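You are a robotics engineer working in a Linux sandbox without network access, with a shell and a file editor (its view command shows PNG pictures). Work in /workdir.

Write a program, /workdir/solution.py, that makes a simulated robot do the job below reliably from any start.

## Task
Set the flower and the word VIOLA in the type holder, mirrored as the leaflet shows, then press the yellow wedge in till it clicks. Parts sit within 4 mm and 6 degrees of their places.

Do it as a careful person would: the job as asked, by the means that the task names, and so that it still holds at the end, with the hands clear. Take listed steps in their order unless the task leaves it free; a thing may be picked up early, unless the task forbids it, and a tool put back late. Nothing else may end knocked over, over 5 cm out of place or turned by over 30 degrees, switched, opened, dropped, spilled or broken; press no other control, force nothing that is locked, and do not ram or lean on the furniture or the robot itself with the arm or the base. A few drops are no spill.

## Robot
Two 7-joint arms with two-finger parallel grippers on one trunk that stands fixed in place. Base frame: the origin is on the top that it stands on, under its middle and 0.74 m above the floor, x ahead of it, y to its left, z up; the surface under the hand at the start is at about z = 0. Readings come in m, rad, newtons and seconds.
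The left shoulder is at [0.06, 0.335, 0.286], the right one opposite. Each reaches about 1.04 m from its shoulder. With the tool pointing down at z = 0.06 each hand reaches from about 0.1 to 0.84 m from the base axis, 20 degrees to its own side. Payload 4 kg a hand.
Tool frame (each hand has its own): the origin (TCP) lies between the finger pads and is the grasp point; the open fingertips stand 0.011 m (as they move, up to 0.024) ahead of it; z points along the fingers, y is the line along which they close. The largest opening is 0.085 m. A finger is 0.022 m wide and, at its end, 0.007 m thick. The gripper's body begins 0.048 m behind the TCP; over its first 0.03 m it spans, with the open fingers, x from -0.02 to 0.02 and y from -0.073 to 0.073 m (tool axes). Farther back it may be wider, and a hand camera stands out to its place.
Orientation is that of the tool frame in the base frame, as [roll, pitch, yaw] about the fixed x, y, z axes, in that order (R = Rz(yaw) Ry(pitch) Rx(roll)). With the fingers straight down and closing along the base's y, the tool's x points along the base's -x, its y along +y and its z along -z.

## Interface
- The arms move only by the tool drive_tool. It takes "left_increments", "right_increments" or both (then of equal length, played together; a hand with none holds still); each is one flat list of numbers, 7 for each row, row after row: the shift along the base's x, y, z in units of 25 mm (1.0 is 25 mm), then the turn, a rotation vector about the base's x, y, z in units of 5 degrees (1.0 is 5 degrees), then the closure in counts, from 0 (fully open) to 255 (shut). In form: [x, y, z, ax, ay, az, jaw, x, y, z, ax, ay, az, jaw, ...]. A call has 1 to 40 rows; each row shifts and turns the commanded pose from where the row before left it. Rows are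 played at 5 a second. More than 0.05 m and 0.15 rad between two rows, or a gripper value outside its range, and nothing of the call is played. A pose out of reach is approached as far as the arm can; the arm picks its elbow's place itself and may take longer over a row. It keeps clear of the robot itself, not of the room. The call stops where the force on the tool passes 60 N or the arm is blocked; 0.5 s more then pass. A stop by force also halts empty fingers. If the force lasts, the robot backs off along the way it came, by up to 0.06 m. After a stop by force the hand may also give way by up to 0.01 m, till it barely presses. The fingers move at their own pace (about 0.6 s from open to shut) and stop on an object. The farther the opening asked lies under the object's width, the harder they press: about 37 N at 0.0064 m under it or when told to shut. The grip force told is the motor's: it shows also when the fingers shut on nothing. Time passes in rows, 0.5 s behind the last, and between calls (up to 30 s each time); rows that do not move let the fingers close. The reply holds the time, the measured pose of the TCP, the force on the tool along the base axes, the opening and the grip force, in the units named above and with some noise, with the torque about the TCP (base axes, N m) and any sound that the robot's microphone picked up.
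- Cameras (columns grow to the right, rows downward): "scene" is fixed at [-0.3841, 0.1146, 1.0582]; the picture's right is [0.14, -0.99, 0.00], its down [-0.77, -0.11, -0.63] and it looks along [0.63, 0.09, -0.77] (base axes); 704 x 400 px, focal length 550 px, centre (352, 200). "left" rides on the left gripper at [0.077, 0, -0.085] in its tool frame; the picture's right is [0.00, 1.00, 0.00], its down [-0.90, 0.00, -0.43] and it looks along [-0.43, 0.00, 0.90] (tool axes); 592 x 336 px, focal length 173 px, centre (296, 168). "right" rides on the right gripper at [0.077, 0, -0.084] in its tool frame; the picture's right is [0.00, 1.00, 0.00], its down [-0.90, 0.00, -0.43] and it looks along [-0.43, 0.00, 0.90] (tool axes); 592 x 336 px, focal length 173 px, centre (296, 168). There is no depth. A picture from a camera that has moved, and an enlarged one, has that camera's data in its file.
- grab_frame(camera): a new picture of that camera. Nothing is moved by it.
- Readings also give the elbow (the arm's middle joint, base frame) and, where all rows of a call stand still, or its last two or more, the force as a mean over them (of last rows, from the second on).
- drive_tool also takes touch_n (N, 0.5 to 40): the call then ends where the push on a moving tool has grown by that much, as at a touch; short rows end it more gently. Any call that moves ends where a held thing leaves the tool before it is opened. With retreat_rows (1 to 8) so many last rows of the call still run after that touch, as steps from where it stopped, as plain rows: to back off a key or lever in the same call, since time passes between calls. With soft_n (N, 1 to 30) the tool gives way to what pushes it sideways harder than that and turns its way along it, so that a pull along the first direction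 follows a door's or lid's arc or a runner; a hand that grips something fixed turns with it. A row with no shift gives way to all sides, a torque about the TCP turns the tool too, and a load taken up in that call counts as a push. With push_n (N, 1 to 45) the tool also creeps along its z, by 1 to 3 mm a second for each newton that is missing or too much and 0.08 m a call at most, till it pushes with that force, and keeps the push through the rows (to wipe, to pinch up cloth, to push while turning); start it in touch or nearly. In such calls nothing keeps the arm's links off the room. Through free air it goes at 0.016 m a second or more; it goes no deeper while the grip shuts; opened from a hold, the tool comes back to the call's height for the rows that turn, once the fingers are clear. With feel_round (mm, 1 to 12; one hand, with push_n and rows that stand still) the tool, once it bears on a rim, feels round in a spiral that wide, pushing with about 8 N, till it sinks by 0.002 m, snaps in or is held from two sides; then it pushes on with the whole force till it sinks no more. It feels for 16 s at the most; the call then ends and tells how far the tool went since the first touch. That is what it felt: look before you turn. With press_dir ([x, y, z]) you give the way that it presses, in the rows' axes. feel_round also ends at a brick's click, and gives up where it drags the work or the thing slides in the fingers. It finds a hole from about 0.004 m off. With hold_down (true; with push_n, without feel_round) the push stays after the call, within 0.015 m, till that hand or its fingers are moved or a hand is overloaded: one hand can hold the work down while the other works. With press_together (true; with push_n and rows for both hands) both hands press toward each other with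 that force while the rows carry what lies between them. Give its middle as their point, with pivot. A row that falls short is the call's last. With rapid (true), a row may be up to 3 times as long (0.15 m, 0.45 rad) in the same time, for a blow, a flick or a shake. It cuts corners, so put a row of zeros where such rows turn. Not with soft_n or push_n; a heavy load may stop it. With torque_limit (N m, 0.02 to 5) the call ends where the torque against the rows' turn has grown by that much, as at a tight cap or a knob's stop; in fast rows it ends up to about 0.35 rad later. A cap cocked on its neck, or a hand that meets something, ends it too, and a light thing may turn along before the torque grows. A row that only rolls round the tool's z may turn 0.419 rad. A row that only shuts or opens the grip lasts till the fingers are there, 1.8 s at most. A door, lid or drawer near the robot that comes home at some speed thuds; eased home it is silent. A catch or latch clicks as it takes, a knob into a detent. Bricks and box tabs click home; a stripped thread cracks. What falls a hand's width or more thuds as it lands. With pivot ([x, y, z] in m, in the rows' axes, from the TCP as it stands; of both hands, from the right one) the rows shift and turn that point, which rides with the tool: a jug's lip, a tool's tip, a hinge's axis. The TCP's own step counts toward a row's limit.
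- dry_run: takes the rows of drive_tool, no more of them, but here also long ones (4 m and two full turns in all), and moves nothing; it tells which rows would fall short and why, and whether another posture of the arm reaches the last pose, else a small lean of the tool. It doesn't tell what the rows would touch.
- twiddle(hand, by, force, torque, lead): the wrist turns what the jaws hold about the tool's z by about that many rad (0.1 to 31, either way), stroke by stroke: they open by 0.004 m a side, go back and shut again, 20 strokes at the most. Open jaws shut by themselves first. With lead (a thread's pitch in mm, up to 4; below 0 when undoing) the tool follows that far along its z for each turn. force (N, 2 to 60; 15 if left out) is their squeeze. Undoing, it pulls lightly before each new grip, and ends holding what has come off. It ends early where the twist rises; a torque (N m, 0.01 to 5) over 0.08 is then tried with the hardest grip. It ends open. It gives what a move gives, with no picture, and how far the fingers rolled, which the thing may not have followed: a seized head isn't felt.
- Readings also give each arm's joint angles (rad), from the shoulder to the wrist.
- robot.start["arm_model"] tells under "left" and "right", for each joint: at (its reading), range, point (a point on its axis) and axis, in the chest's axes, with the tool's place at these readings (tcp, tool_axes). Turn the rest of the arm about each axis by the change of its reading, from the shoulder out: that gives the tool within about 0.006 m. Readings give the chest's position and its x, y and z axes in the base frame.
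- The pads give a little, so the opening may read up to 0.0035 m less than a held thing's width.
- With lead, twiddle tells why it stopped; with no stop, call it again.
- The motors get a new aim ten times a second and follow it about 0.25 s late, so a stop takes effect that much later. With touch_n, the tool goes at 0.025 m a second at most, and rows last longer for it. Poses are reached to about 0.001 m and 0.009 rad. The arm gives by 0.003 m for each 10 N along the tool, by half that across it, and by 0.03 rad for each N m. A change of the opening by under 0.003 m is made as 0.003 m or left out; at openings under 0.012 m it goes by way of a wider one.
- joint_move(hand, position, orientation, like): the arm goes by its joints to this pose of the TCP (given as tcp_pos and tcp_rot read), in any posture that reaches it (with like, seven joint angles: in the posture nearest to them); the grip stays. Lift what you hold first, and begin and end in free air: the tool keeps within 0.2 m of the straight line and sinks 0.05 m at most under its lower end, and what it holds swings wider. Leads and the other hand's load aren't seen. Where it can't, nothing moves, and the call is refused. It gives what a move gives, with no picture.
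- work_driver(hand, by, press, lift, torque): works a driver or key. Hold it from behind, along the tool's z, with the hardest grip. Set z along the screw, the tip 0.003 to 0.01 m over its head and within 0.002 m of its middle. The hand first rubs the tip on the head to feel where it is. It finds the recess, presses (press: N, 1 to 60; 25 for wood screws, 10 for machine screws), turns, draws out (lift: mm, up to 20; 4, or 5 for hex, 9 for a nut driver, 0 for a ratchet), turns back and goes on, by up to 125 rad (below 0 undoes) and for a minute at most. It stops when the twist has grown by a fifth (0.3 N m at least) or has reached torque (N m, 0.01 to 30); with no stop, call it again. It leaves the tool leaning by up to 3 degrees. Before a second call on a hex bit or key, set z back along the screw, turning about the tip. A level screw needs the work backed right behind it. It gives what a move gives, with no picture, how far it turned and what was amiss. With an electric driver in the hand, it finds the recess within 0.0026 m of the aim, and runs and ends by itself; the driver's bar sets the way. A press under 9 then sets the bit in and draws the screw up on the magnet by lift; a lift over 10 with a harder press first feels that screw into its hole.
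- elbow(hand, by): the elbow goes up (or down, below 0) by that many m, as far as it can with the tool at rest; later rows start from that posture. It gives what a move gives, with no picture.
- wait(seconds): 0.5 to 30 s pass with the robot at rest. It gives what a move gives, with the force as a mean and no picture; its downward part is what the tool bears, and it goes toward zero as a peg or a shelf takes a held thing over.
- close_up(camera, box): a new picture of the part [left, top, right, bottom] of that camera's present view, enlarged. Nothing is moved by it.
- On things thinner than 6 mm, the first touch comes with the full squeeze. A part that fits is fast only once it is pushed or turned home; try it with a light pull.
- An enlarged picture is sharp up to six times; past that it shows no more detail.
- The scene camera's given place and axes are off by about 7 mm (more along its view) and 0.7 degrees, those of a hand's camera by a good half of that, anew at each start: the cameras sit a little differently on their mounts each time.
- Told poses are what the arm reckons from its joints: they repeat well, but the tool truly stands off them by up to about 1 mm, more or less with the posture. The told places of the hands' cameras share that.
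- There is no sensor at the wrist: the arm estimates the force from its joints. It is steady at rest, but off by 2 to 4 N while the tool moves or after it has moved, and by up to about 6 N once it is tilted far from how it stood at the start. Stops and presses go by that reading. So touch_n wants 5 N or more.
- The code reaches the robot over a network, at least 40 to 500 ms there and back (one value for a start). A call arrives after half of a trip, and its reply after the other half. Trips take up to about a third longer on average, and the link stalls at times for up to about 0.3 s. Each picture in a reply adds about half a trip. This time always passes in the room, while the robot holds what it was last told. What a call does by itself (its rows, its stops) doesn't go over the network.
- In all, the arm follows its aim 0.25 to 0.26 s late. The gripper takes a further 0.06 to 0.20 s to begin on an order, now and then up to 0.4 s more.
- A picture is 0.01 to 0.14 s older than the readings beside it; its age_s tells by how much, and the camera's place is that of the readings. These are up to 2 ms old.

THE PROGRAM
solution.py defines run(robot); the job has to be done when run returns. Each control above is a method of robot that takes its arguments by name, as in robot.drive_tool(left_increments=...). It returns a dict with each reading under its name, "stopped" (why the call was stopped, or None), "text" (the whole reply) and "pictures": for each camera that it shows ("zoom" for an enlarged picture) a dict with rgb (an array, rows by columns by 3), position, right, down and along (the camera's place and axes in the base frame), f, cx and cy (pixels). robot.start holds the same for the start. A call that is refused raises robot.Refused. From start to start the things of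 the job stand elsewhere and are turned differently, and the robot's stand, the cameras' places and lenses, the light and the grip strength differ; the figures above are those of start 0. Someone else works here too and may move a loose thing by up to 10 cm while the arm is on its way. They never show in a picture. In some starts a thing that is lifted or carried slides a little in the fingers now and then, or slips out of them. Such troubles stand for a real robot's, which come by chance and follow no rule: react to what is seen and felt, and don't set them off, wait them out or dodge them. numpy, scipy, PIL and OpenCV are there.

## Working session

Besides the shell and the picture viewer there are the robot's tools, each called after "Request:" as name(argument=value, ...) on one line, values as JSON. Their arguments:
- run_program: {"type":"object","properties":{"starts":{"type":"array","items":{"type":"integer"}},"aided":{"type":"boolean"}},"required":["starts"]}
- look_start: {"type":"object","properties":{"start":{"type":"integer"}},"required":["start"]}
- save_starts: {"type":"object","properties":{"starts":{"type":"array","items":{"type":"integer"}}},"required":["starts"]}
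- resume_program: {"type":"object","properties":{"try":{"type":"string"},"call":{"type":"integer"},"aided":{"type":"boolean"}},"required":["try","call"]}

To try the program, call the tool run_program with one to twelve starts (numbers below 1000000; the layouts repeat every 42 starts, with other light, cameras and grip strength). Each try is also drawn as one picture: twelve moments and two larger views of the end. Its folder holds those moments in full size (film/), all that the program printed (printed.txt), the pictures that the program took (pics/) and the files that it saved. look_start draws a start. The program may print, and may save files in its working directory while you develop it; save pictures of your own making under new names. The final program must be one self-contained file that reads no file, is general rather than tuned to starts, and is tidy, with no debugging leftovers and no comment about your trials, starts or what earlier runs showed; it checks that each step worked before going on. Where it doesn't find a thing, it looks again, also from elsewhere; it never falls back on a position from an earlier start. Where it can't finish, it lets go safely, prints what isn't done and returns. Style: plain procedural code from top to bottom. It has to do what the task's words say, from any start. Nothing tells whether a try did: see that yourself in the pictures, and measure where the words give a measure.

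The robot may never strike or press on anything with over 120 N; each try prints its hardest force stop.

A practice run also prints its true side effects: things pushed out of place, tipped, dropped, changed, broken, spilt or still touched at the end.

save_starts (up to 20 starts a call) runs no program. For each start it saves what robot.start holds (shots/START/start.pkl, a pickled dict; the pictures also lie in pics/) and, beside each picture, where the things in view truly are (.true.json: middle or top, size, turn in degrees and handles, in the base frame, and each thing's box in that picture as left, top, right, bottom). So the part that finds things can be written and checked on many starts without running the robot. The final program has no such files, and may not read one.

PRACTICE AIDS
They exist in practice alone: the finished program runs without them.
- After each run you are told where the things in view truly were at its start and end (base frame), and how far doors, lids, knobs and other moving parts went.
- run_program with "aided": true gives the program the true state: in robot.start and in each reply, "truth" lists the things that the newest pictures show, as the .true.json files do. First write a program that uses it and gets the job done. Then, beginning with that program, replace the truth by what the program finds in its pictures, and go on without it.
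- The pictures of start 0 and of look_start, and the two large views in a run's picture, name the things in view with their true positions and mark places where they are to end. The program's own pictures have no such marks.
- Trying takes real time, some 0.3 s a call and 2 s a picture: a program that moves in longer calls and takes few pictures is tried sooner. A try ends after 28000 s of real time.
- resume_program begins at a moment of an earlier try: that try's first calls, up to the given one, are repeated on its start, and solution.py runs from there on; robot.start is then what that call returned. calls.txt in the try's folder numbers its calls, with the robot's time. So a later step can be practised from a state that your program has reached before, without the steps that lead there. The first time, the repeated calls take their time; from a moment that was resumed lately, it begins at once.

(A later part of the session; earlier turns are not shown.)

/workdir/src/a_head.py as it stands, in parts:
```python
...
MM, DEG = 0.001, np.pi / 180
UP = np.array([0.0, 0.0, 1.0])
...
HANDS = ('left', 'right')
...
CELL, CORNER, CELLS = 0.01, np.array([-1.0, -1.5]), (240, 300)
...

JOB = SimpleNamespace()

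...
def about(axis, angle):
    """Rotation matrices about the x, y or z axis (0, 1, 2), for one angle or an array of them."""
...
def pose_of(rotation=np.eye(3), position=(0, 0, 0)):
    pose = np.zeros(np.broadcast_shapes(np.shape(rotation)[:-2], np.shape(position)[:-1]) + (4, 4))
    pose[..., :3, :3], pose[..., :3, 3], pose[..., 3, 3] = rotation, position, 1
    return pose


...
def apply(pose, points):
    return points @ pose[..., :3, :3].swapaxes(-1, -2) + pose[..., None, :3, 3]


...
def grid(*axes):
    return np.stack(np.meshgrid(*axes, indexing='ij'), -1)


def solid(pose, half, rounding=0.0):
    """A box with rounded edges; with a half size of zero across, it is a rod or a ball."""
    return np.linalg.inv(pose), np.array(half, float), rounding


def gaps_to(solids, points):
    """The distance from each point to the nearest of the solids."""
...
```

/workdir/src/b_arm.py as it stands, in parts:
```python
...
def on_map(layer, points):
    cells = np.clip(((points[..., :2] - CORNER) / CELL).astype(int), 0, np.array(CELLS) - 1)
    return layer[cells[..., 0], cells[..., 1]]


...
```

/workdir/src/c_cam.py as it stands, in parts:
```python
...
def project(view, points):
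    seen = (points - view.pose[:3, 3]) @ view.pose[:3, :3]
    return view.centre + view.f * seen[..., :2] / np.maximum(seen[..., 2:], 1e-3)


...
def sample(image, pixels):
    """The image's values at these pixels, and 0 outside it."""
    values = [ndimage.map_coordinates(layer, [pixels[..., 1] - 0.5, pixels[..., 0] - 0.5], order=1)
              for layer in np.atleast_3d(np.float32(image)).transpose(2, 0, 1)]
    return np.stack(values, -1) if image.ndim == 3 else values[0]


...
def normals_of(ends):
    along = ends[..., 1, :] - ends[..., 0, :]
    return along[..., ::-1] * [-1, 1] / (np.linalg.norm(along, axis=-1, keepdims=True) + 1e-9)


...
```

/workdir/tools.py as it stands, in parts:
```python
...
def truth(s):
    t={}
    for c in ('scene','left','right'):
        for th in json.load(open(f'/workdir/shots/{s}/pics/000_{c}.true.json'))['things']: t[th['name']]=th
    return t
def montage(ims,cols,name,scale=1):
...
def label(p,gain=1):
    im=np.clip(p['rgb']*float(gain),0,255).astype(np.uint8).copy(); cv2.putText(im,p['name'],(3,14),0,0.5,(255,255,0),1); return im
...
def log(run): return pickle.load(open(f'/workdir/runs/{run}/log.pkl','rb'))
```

View /workdir/m.png

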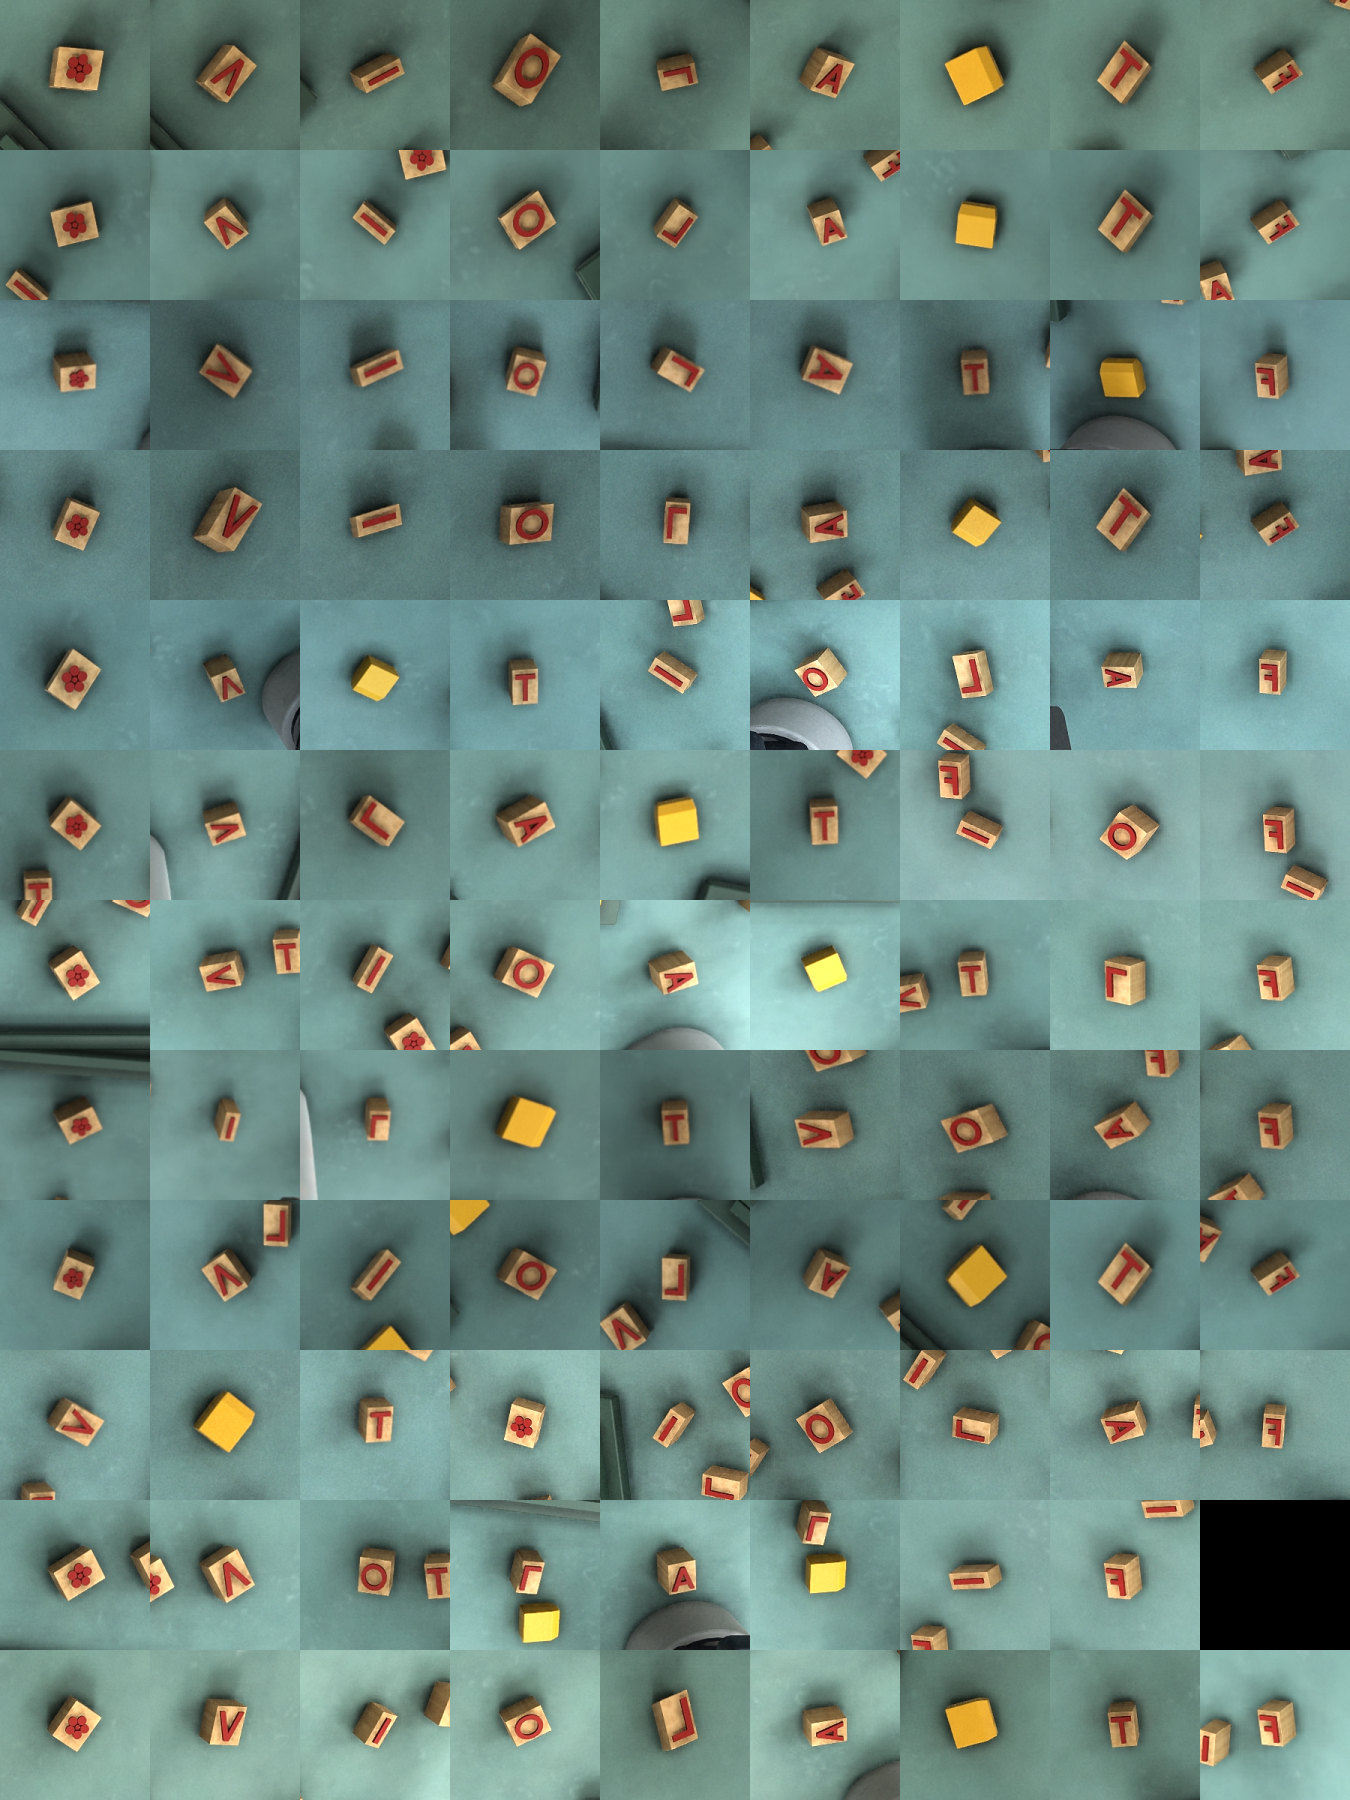

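View /workdir/m2.png

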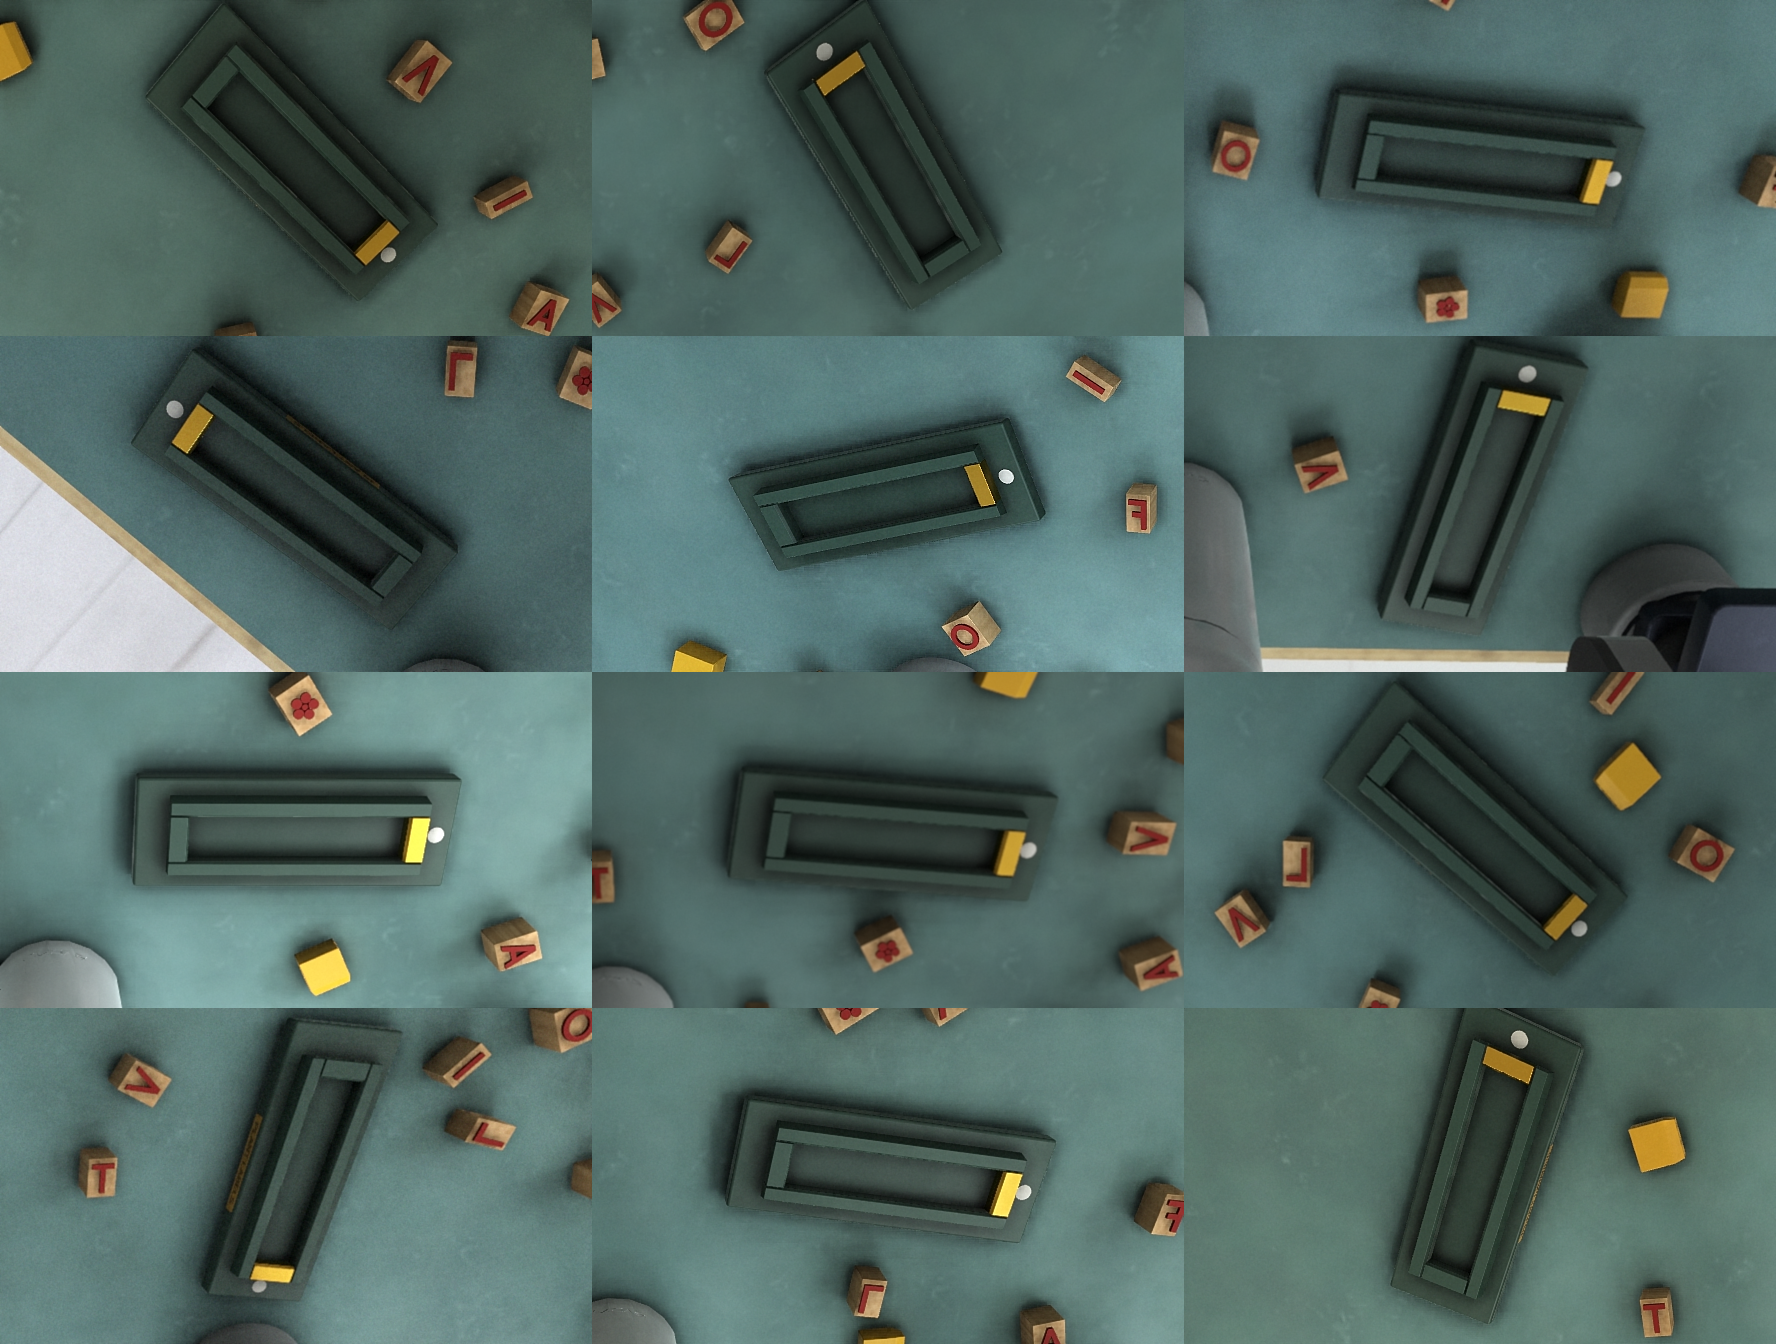

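```bash
cd /workdir && cat > dev.py <<'EOF'
import glob,pickle,sys,time
from tools import *
def src(*names):
    return ''.join(open('/workdir/src/'+n+'.py').read() for n in names)
ALL=sorted(os.path.basename(f)[:-3] for f in glob.glob('/workdir/src/[a-w]_*.py'))
exec(compile(src(*ALL),'prog','exec'))
S13=(0,1,4,7,9,10,11,12,24,25,28,29)
NM={'flower block':'flower','yellow wedge':'wedge',**{f'letter {c.lower()} block':c for c in 'VIOLATF'}}
def ps(T):
    if T is None: return None
    return '(%.1f %.1f %.1f|%.1f %.1f %.1f)'%(*(T[:3,3]*1000),*Rotation.from_matrix(T[:3,:3]).as_euler('xyz',degrees=True))
def true_pose(t):
    c=np.array(t['centre']); R=about(2,t['yaw']*DEG)
    if 'wedge' in t['name']: return pose_of(R@about(1,-90*DEG),[c[0],c[1],0.008])
    if 'holder' in t['name']: return pose_of(R,[c[0],c[1],0])
    return pose_of(R,[c[0],c[1],0.012])
def restore(run):
    L,st,J=log(run); vars(JOB).clear(); vars(JOB).update(J); JOB.robot=SimpleNamespace(start=st); return L
EOF
cat > t1.py <<'EOF'
from dev import *
def chroma(rgb):
    l=np.log(cv2.GaussianBlur(np.float32(rgb),(0,0),1)+6); return l[...,:2]-l[...,1:]
for s in S13:
    L=restore(f'013_start{s}')
    for h in HANDS:
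        v=[v for v in L if v.hand==h and v.f<200][1]
        c=chroma(v.rgb); g=c[(c[...,0]<-0.15)&(v.rgb[...,1]>35)]; tint=np.median(g,0)
        d=np.linalg.norm(g-tint,axis=1)
        out=f'{s} {h[0]} tint {tint.round(2)} n {len(g)} d90 {np.percentile(d,[50,90,97]).round(2)}'
        W=[];Y=[];R=[];T=[]
        for z in L:
            if z.hand==h and hasattr(z,'what') and 'holder' not in z.what:
                c=chroma(z.rgb)-tint; m=c.sum(2)>0.55; T.append(np.median(c[~m],0)); m=cv2.erode(np.uint8(m),np.ones((5,5)))>0
                m[:120]=0;m[216:]=0;m[:,:250]=0;m[:,342:]=0
                if 'wedge' in z.what: Y.append(c[m])
                else: W.append(c[m&(c[...,0]<0.95)]);R.append(c[m&(c[...,0]>1.15)])
        for n,A in (('W',W),('R',R),('Y',Y)):
            if A: A=np.vstack(A); out+=f' {n} a{np.percentile(A[:,0],[10,50,90]).round(2)} b{np.percentile(A[:,1],[5,50,95]).round(2)}'
        print(out.replace(' 0.',' .').replace('[0.','[.').replace('  ',' '))
EOF
python3 t1.py
```

```text
0 l tint [-0.25 .09] n 59425 d90 [.01 .03 .19] W a[.45 .48 .62] b[.27 .32 .36] R a[1.23 1.37 1.47] b[.01 .06 .2 ] Y a[.53 .54 .55] b[.9 1.12 1.19]
0 r tint [-0.26 .08] n 50261 d90 [.01 .04 .08]
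1 l tint [-0.27 .05] n 63235 d90 [.01 .03 .18] W a[.45 .48 .66] b[.26 .32 .35] R a[1.22 1.36 1.46] b[.02 .07 .19] Y a[.52 .53 .55] b[.81 1.  1.18]
1 r tint [-0.26 .04] n 51967 d90 [.01 .03 .08]
4 l tint [-0.28 -0. ] n 66688 d90 [.02 .03 .08] W a[.46 .49 .69] b[.26 .32 .36] R a[1.2 1.33 1.43] b[.01 .08 .18]
4 r tint [-0.28 -0.01] n 72932 d90 [.02 .04 .09] W a[.45 .47 .63] b[.26 .33 .36] R a[1.21 1.35 1.41] b[-0.  .05 .19] Y a[.54 .56 .57] b[.9 1.17 1.26]
7 l tint [-0.28 . ] n 62887 d90 [.02 .04 .18] W a[.45 .48 .63] b[.27 .32 .37] R a[1.22 1.37 1.47] b[.01 .06 .19] Y a[.49 .5 .52] b[.78 .83 1.01]
7 r tint [-0.26 .04] n 51643 d90 [.01 .04 .08]
9 l tint [-0.31 -0.01] n 64442 d90 [.01 .04 .13] W a[.44 .47 .62] b[.25 .31 .36] R a[1.21 1.32 1.41] b[.01 .04 .13] Y a[.47 .47 .51] b[.76 .79 1.08]
9 r tint [-0.31 -0.01] n 81070 d90 [.02 .05 .13] W a[.43 .46 .61] b[.24 .3 .37] R a[1.22 1.36 1.42] b[.01 .06 .18]
10 l tint [-0.27 .03] n 66731 d90 [.01 .03 .08] W a[.45 .47 .64] b[.27 .31 .36] R a[1.21 1.36 1.45] b[.02 .07 .18] Y a[.49 .5 .54] b[.79 1.01 1.14]
10 r tint [-0.23 .02] n 70823 d90 [.01 .03 .06] W a[.44 .46 .62] b[.25 .32 .36] R a[1.24 1.37 1.43] b[.03 .06 .19]
11 l tint [-0.27 .03] n 69271 d90 [.01 .04 .08] W a[.43 .46 .64] b[.25 .31 .36] R a[1.19 1.28 1.35] b[.01 .05 .15] Y a[.42 .43 .48] b[.78 .84 1.08]
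11 r tint [-0.27 .03] n 67225 d90 [.02 .05 .1 ] W a[.44 .45 .54] b[.28 .32 .35] R a[1.23 1.41 1.47] b[.03 .08 .25]
12 l tint [-0.25 .03] n 68408 d90 [.01 .03 .07] W a[.44 .47 .66] b[.25 .31 .37] R a[1.18 1.29 1.37] b[.01 .08 .17] Y a[.5 .52 .52] b[.8 1.04 1.1 ]
12 r tint [-0.25 .04] n 71080 d90 [.02 .04 .08] W a[.45 .47 .64] b[.28 .33 .37] R a[1.22 1.42 1.5 ] b[.04 .11 .25]
24 l tint [-0.29 .02] n 63113 d90 [.01 .04 .19] W a[.46 .48 .67] b[.27 .32 .35] R a[1.21 1.34 1.43] b[.02 .07 .18] Y a[.52 .54 .55] b[.8 1.17 1.2 ]
24 r tint [-0.32 -0. ] n 52487 d90 [.02 .05 .12]
25 l tint [-0.25 .03] n 58755 d90 [.01 .03 .06] W a[.43 .46 .64] b[.24 .31 .35] R a[1.18 1.28 1.34] b[.02 .06 .14] Y a[.5 .52 .53] b[.75 1.09 1.13]
25 r tint [-0.24 .04] n 80284 d90 [.02 .04 .06] W a[.45 .47 .62] b[.25 .32 .37] R a[1.23 1.38 1.47] b[.01 .06 .2 ]
28 l tint [-0.27 .04] n 68513 d90 [.01 .04 .08] W a[.43 .46 .6 ] b[.25 .31 .41] R a[1.19 1.29 1.36] b[.  .05 .16] Y a[.46 .47 .52] b[.31 .78 1.13]
28 r tint [-0.25 .04] n 71421 d90 [.01 .04 .08] W a[.44 .46 .6 ] b[.27 .32 .36] R a[1.21 1.39 1.45] b[.03 .09 .23]
29 l tint [-0.24 .08] n 74468 d90 [.01 .04 .07] W a[.43 .46 .58] b[.24 .31 .38] R a[1.19 1.28 1.39] b[.  .04 .16] Y a[.51 .53 .54] b[.86 1.14 1.18]
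29 r tint [-0.27 .05] n 74608 d90 [.01 .05 .1 ] W a[.43 .45 .6 ] b[.26 .32 .35] R a[1.21 1.41 1.46] b[.03 .09 .24]
```

```bash
cd /workdir && ls runs/012_start31 | head; ls *.py; sed -n 1,200p runs/012_start31/solution.py 2>/dev/null | tail -70
```

```text
calls.txt
film
film.png
log.pkl
out.txt
pics
printed.txt
solution.py
calib.py
calib2.py
chk.py
dev.py
explib.py
kin.py
kin0.py
padfit.py
plane.py
solution.py
t1.py
tools.py
def go(h,T):
    Q=postures(h,T)
    if not len(Q): print('no ik',h,T[:3,3]); return False
    el=link_frames(h,Q)[:,3,:3,3]
    c=np.abs(Q-joints(h)).sum(1)*0.1-el[:,2]*3-np.minimum(np.hypot(el[:,0],el[:,1]),0.25)*10+np.abs(Q[:,2])*.3+np.abs(Q[:,4])*.3
    return jq(h,Q[np.argmin(c)])
def down(p,yaw=0,tilt=0): return pose_of(about(2,np.radians(yaw))@about(1,np.radians(tilt))@np.diag([-1,1,-1.]),p)
CAM=np.array([0.077,0,-0.085])
def view(X,dist,yaw,tilt=0,off=0):
    T=down([0,0,0],yaw,tilt); a=about(1,np.radians(-off))@[0,0,1]
    T[:3,3]=np.array(X)-T[:3,:3]@(CAM+dist*a); return T
PARK=np.array([0,-0.3,0,1.2,0,1.7,0])
def zoom(h,X,width):
    T=pose(h); R=T[:3,:3]; c=T[:3,3]+R@CAM
    r,d,a=R@[0,1,0],R@[-0.9026,0,-0.4305],R@[-0.4305,0,0.9026]
    f=172.6
    v=np.array(X)-c; z=v@a; u0=296+f*(v@r)/z; v0=168+f*(v@d)/z; w=min(296,max(f*width/z,592/6)/2); hh=w*336/592
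    u0=np.clip(u0,w,592-w); v0=np.clip(v0,hh,336-hh)
    return box(h,[u0-w,v0-hh,u0+w,v0+hh])
def box(h,b):
    r=S['r'].close_up(camera=h,box=[int(round(x)) for x in b]); return keep(h,r['pictures']['zoom'],r)
def grab(h): r=S['r'].grab_frame(camera=h); return keep(h,r['pictures'][h],r)
import pickle
LOG=[]
def keep(h,p,r):
    p=dict(p); p['hand']=h; p['state']={k:v for k,v in {**S['s'],**r}.items() if k not in('pictures',)}; p['keys']=list(r); p['name']='%d%s'%(len(LOG),h[0]); LOG.append(p); return p
def save(): OUT.flush(); pickle.dump((LOG,S['r'].start),open('log.pkl','wb'))
W={'flower':.022,'v':.021,'i':.012,'o':.023,'l':.017,'a':.022}
TT={}
def tz(h):
    p=zoom(h,pose(h)[:3,3]+pose(h)[:3,2]*0.02,0.07); TT.update({t['name']:t for t in p['state']['truth']})
def tip(p,yaw,tilt=0):
    T=down(p,yaw,tilt); T[:3,3]-=0.0235*T[:3,2]; return T
def best(h,p,yaw):
    c=[min([np.abs(q-joints(h)).sum() for q in postures(h,down(p,yaw+f))]+[99]) for f in (0,180)]; return 180*int(np.argmin(c))
Z=np.array([0,0,1.])
def fresh(h,name):
    zoom(h,TT[name]['centre'],0.09); TT.update({t['name']:t for t in LOG[-1]['state']['truth']}); t=TT[name]
    return np.r_[t['centre'][:2],0],t['yaw'],about(2,np.radians(t['yaw']))[:,0]
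def run(robot):
    init(robot)
    TT.update({'type holder':dict(centre=[0.223,0.022,0.014],yaw=-108),'yellow wedge':dict(centre=[0.309,-0.216,0.008],yaw=17)})
    H=TT['type holder']; hy=H['yaw']; u=about(2,np.radians(hy))[:,0]; hc=np.r_[H['centre'][:2],0]
    h='right'; o='left'
    try:
        print('== wedge',file=OUT)
        name='yellow wedge'; t=TT[name]; b=np.r_[t['centre'][:2],0]
        st=np.array([0.39,-0.12,0])
        go(h,tip(b+0.08*Z,t['yaw'])); move(h,tip(b+0.004*Z,t['yaw']),145); jaws(h,255); move(h,tip(b+0.08*Z,t['yaw']),255)
        go(h,tip(st+0.08*Z,90)); move(h,tip(st+0.02*Z,90),255); move(h,tip(st,90),255,step=0.003,touch_n=6); jaws(h,145); move(h,tip(st+0.08*Z,90),145); b,y,ub=fresh(h,name); t=TT[name]
        go(h,tip(b+0.09*Z,t['yaw']+180,50)); b,y,ub=fresh(h,name); g=b+ub*0.003
        move(h,tip(g+0.04*Z,y+180,50),145); move(h,tip(g+0.0108*Z,y+180,50),145,step=0.01,touch_n=8); jaws(h,255); tz(h)
        move(h,tip(g+0.08*Z,y+180,50),255)
        sy=270
        go(h,tip(st+0.08*Z,sy,-40)); move(h,tip(st+0.03*Z,sy,-40),255); tz(h)
        move(h,tip(st+0.005*Z,sy,-40),255,step=0.002,touch_n=5); tz(h); T=pose(h); jaws(h,145); tz(h); T[2,3]+=0.06; move(h,T,145)
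        go(h,tip(st+0.08*Z,sy)); b,y,ub=fresh(h,name); print(TT[name],sy,file=OUT); y=sy; ub=about(2,np.radians(y))[:,0]
        g=b-ub*0.004
        move(h,tip(g+0.045*Z,y),145); move(h,tip(g+0.019*Z,y),145,step=0.02); jaws(h,255); tz(h); move(h,tip(g+0.07*Z,y),255)
        p=hc+u*(-0.0587-0.004)
        go(h,tip(p+0.08*Z,hy)); move(h,tip(p+0.062*Z,hy),255); tz(h)
        move(h,tip(p+0.03*Z,hy),255,step=0.002,touch_n=6); tz(h); print(TT[name],file=OUT)
        jaws(h,145); move(h,tip(p+0.08*Z,hy),145); tz(h); print(TT[name],file=OUT); jaws(h,255)
        move(h,tip(p+0.062*Z,hy),255)
        for f in (6,12,20,30,40):
            move(h,tip(p+0.035*Z,hy),255,step=0.002,touch_n=f); tz(h); print(f,TT[name],file=OUT); move(h,tip(p+0.058*Z,hy),255)
        move(h,tip(p+0.1*Z,hy),255); jaws(h,0)
        go(h,view(hc,0.2,hy+90,0)); zoom(h,hc,0.22)
        go(h,view(hc-0.04*u,0.2,hy+90,-30)); zoom(h,hc-0.04*u+0.03*Z,0.12)
    finally: save()
```

```bash
cd /workdir && cat > src/d_room.py <<'EOF'
# ---------------------------------------------------------------- colours and the room

def chroma(view):
    """For each pixel, the logarithms of red over green and of green over blue."""
    logs = np.log(cv2.GaussianBlur(np.float32(view.rgb), (0, 0), 0.7) + 6)
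    return logs[..., :2] - logs[..., 1:]


def learn_tint(view):
    """Take the table's colour in this camera from the stretch in front of the robot."""
    spots = grid(np.linspace(0.15, 0.4, 30), np.linspace(-0.25, 0.25, 50), [0])
    JOB.tints[view.hand] = np.median(sample(chroma(view), project(view, spots)).reshape(-1, 2), 0)


def materials(view):
    """For each pixel, what it shows, going by its colour beside the table's."""
    red, yellow = (chroma(view) - JOB.tints[view.hand]).transpose(2, 0, 1)
    warm = (red + yellow > 0.5) & (view.rgb.max(2) > 20)
    return np.select([warm & (red - yellow > 0.7), warm & (yellow > 0.56), warm, np.hypot(red, yellow) < 0.16],
                     [RED, YELLOW, WOOD, TABLE], OTHER)


def disc(radius):
    return cv2.getStructuringElement(cv2.MORPH_ELLIPSE, (2 * radius + 1, 2 * radius + 1))


def map_room(views):
    """Map how far each spot is from the walls, from tall things, and from anything that is not bare table."""
    cells = grid(*(CORNER[i] + (np.arange(CELLS[i]) + 0.5) * CELL for i in (0, 1)), [0])[:, :, 0]
    bare = np.zeros(CELLS, bool)
    for view in views:
        table = cv2.morphologyEx(np.uint8((materials(view) == TABLE) & (view.rgb[..., 1] > 30)), cv2.MORPH_OPEN, disc(2))
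        _, labels, stats, _ = cv2.connectedComponentsWithStats(table)
        bare |= sample(table * (stats[labels, cv2.CC_STAT_AREA] > 5000), project(view, cells)) > 0.5
    corners = cv2.boxPoints(cv2.minAreaRect(np.float32(cells[bare][:, :2])))
    normals = normals_of(np.stack([corners, np.roll(corners, -1, 0)], 1))
    normals *= np.sign(((corners.mean(0) - corners) * normals).sum(1))[:, None]
    inside = ((cells[:, :, None, :2] - corners) * normals).sum(3)
    front = on_map(inside, np.zeros(3)).argmin()
    JOB.to_wall = np.delete(inside, front, 2).min(2)
    JOB.to_edge = inside.min(2)
    feet = [solid(pose_of(position=point * [1, 1, 0]), (0, 0, 0)) for point in (UP, *(a.points[0] for a in JOB.arms.values()))]
    tall = cv2.morphologyEx(np.uint8(~bare & (JOB.to_edge > 0) & (gaps_to(feet, cells) > 0.12)), cv2.MORPH_OPEN, disc(5))
    JOB.to_tall = ndimage.distance_transform_edt(tall == 0) * CELL
    JOB.bare = bare
EOF
python3 - <<'EOF'
import re
p='/workdir/src/a_head.py'; s=open(p).read()
s=s.replace("JOB = SimpleNamespace()","# What a pixel can show.\nTABLE, WOOD, RED, YELLOW, OTHER = range(5)\n\nJOB = SimpleNamespace()")
open(p,'w').write(s)
EOF
cat > t2.py <<'EOF'
from dev import *
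ims=[];im2=[]
PAL=np.array([[0,90,90],[220,170,110],[255,0,0],[255,255,0],[60,60,60]],np.uint8)
for s in S13:
    L=restore(f'013_start{s}'); JOB.tints={}
    V=[v for v in L if v.f<200]
    learn_tint(V[1]); learn_tint(V[3]); t=time.time(); map_room(V)
    im=np.zeros(CELLS+(3,),np.uint8); im[JOB.to_wall<0]=(90,0,0); im[JOB.bare]=(0,120,120); im[JOB.to_tall==0]=(255,255,255)
    im[np.abs(JOB.to_edge)<0.006]=(255,255,0)
    T=truth(s)
    for n,t in T.items():
        c=((np.array(t['centre'][:2])-CORNER)/CELL).astype(int); im[c[0],c[1]]=(255,0,255)
        if n=='leaflet':
            P=apply(pose_of(about(2,t['yaw']*DEG),t['centre']),np.array([[-1,-1,0],[1,-1,0],[1,1,0],[-1,1,0]])*t['size']/2)
            cv2.polylines(im,[np.int32((P[:,:2]-CORNER)/CELL)[:,::-1].copy()],True,(255,0,255))
    for y in(-.335,0,.335): cv2.circle(im,(int((y+1.5)*100),100),4,(0,0,255))
    ims.append(im[::-1,::-1][20:220,25:275]); print(s,JOB.tints)
    if len(im2)<6: im2+=[PAL[materials(V[1])],PAL[materials(V[3])]]
montage(ims,4,'m.png',1.8); montage(im2,3,'m2.png')
EOF
python3 t2.py
```

```text
0 {'left': array([-0.24380407,  0.09109937], dtype=float32), 'right': array([-0.25697654,  0.07889871], dtype=float32)}
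1 {'left': array([-0.27270746,  0.04872932], dtype=float32), 'right': array([-0.2572531 ,  0.04347961], dtype=float32)}
4 {'left': array([-0.27997118,  0.00315411], dtype=float32), 'right': array([-0.27983636, -0.00816843], dtype=float32)}
7 {'left': array([-0.2829396 ,  0.00643922], dtype=float32), 'right': array([-0.2580354 ,  0.04157158], dtype=float32)}
9 {'left': array([-0.3097782 , -0.00742477], dtype=float32), 'right': array([-0.31432593, -0.00285761], dtype=float32)}
10 {'left': array([-0.26679912,  0.03366128], dtype=float32), 'right': array([-0.2316457 ,  0.02127932], dtype=float32)}
11 {'left': array([-0.2626763 ,  0.02858669], dtype=float32), 'right': array([-0.27290967,  0.04119094], dtype=float32)}
12 {'left': array([-0.2500442 ,  0.03915784], dtype=float32), 'right': array([-0.25155795,  0.0441846 ], dtype=float32)}
24 {'left': array([-0.2844265 ,  0.02818475], dtype=float32), 'right': array([-3.1451061e-01, -2.4437968e-04], dtype=float32)}
25 {'left': array([-0.25229236,  0.03703535], dtype=float32), 'right': array([-0.24356562,  0.0526775 ], dtype=float32)}
28 {'left': array([-0.25983238,  0.04388472], dtype=float32), 'right': array([-0.2505648 ,  0.04954564], dtype=float32)}
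29 {'left': array([-0.23655343,  0.07833855], dtype=float32), 'right': array([-0.27494884,  0.05316394], dtype=float32)}
```

View /workdir/m.png

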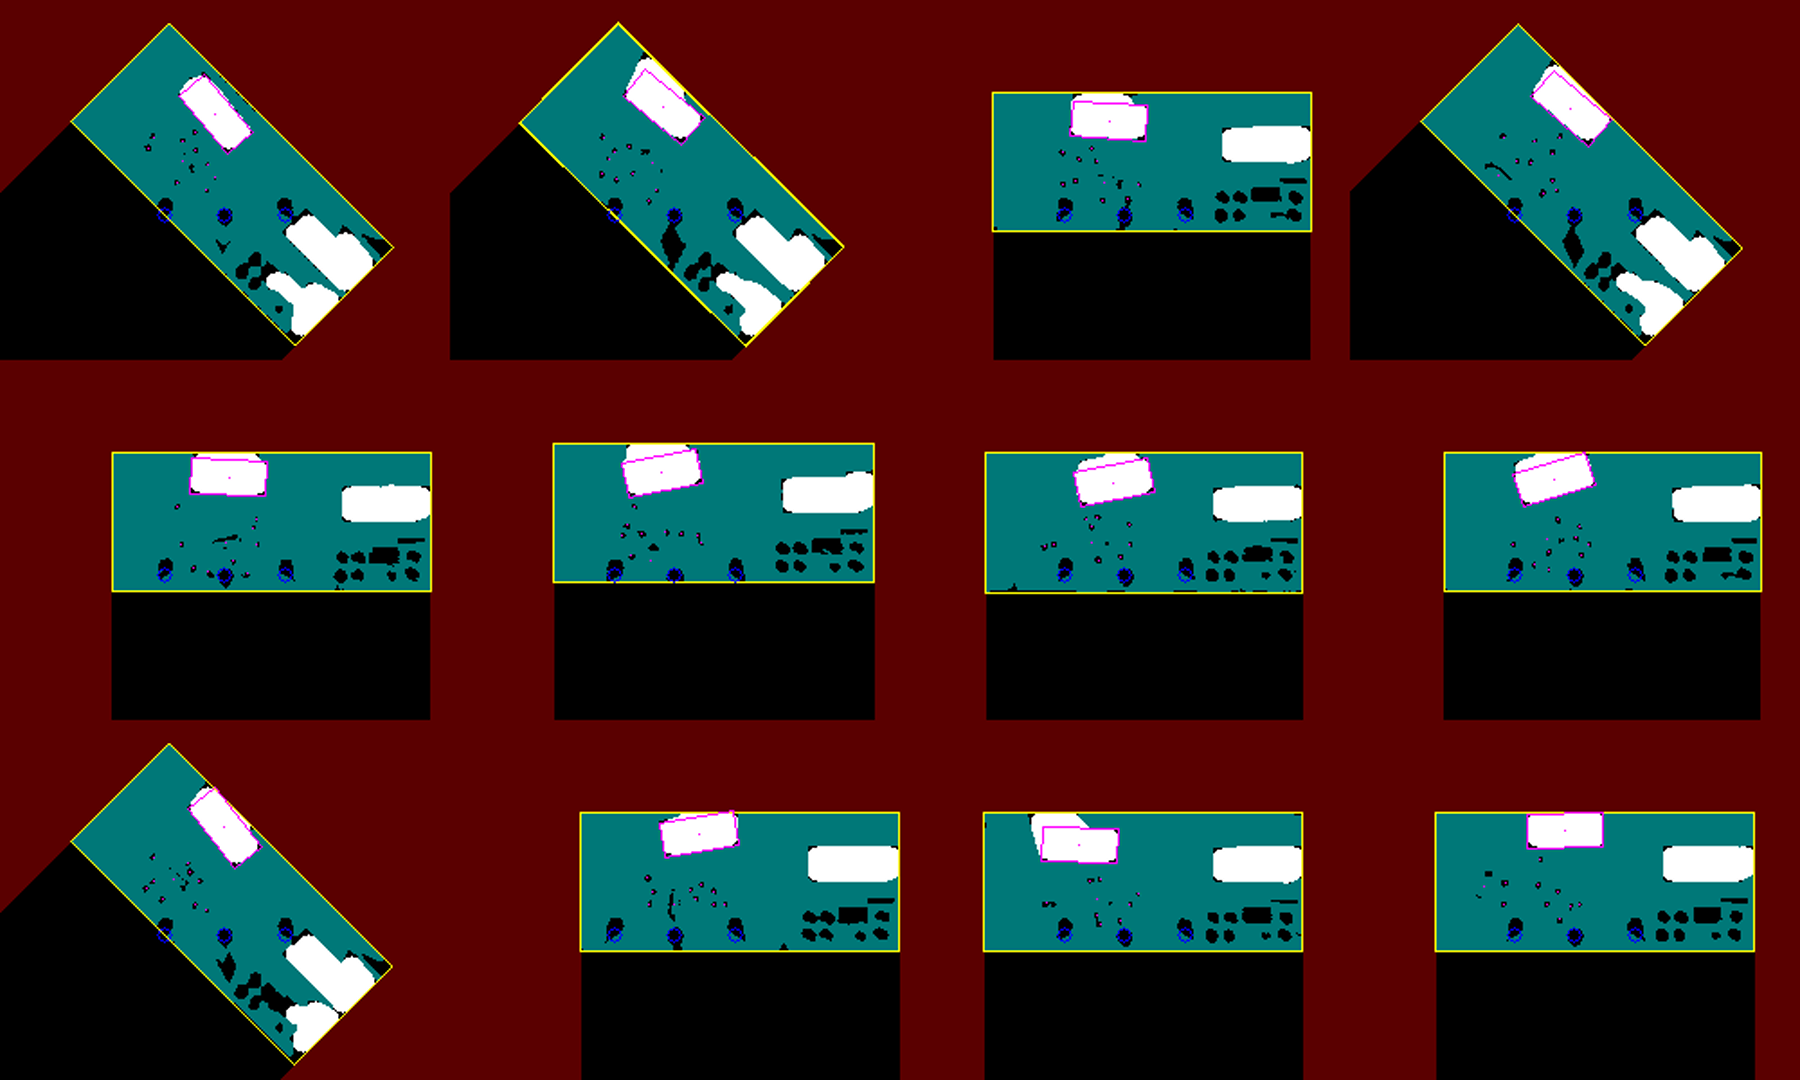

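View /workdir/m2.png

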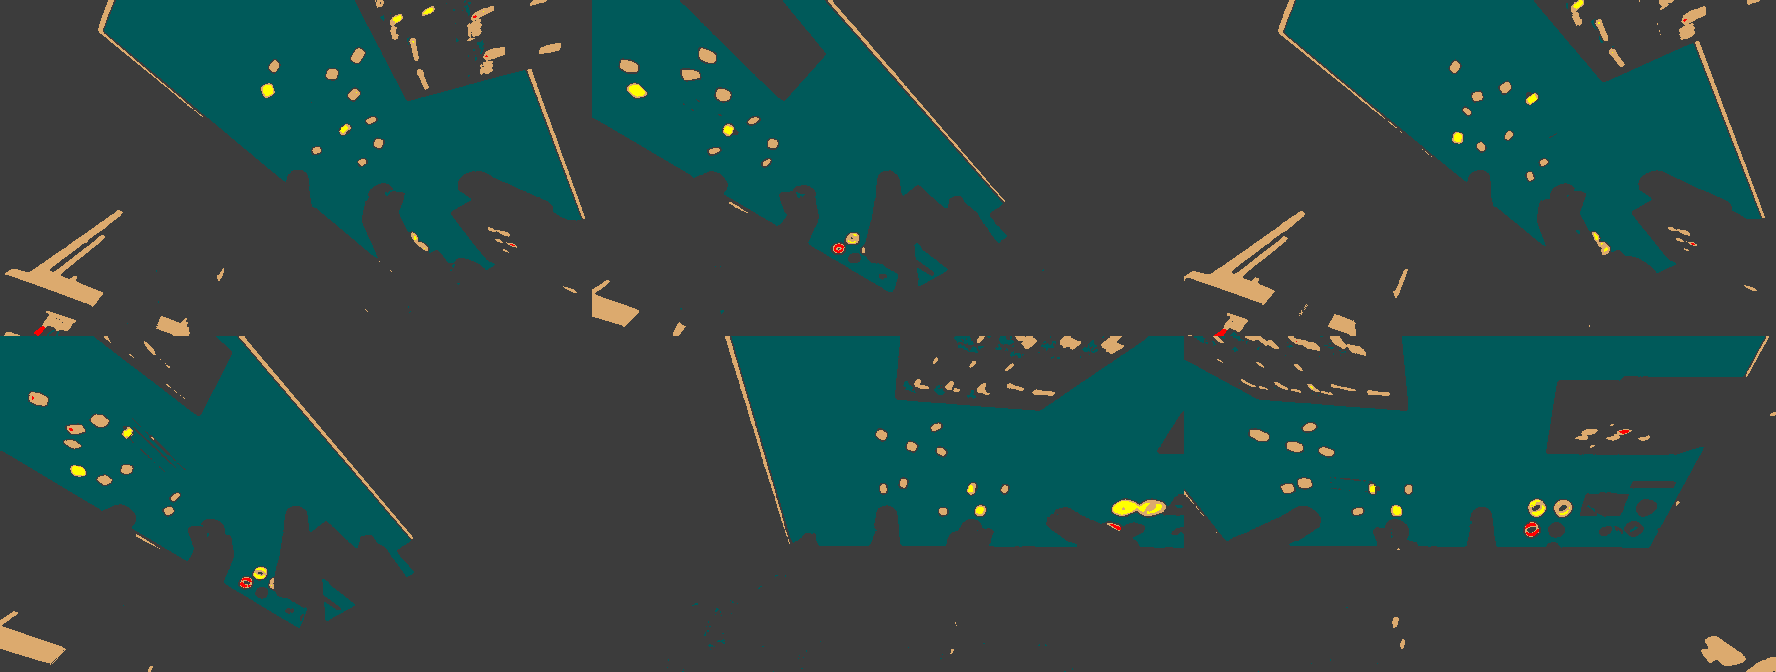

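```bash
cd /workdir && python3 -c "
from tools import *
for r in ('009_start19','010_start19','012_start31'):
    L=log(r); L=L[0] if isinstance(L,tuple) else L
    print(r,[(p['name'],round(p['f']),round(float(p['position'][2]),2)) for p in L])
L=log('010_start19'); L=L[0] if isinstance(L,tuple) else L
L2=log('012_start31')[0]
montage([label(p,1.5) for p in L[:6]]+[label(p,1.5) for p in L2[-2:]]+[label(L2[8],1.5)],3,'m.png')
"
```

```text
009_start19 [('0l', 406, 0.34), ('1r', 406, 0.4), ('2r', 1032, 0.17), ('3r', 1032, 0.17), ('4r', 1036, 0.17), ('5r', 1036, 0.17), ('6r', 1032, 0.17), ('7r', 1032, 0.17), ('8r', 1032, 0.17), ('9r', 1036, 0.17), ('10r', 1032, 0.17), ('11l', 651, 0.47), ('12l', 651, 0.47), ('13l', 651, 0.47), ('14l', 651, 0.47), ('15l', 651, 0.47), ('16l', 651, 0.47), ('17l', 651, 0.47), ('18l', 173, 0.47), ('19l', 173, 0.3), ('20l', 655, 0.3)]
010_start19 [('0r', 376, 0.4), ('1r', 838, 0.4), ('2r', 838, 0.16), ('3r', 838, 0.16), ('4r', 472, 0.16), ('5r', 838, 0.13), ('6r', 838, 0.18), ('7r', 838, 0.18), ('8r', 838, 0.12), ('9r', 838, 0.16), ('10r', 389, 0.16), ('11r', 838, 0.14), ('12r', 838, 0.18), ('13r', 838, 0.18), ('14r', 838, 0.12), ('15r', 838, 0.16), ('16r', 429, 0.16), ('17r', 838, 0.14), ('18r', 838, 0.18), ('19r', 838, 0.18), ('20r', 838, 0.12), ('21r', 838, 0.16), ('22r', 422, 0.16), ('23r', 838, 0.14), ('24r', 838, 0.18), ('25r', 838, 0.18), ('26r', 838, 0.12), ('27r', 838, 0.16), ('28r', 393, 0.16), ('29r', 838, 0.14), ('30r', 838, 0.18), ('31r', 838, 0.18), ('32r', 838, 0.12), ('33r', 838, 0.16), ('34r', 462, 0.16), ('35r', 838, 0.14), ('36r', 838, 0.18), ('37r', 1000, 0.15), ('38r', 487, 0.2)]
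012_start31 [('0r', 1012, 0.19), ('1r', 1032, 0.22), ('2r', 1036, 0.14), ('3r', 1036, 0.06), ('4r', 1036, 0.04), ('5r', 1036, 0.04), ('6r', 1032, 0.19), ('7r', 1036, 0.13), ('8r', 1036, 0.17), ('9r', 1036, 0.14), ('10r', 1036, 0.19), ('11r', 1036, 0.15), ('12r', 1036, 0.15), ('13r', 1036, 0.15), ('14r', 1036, 0.15), ('15r', 1036, 0.15), ('16r', 483, 0.2), ('17r', 805, 0.17)]
```

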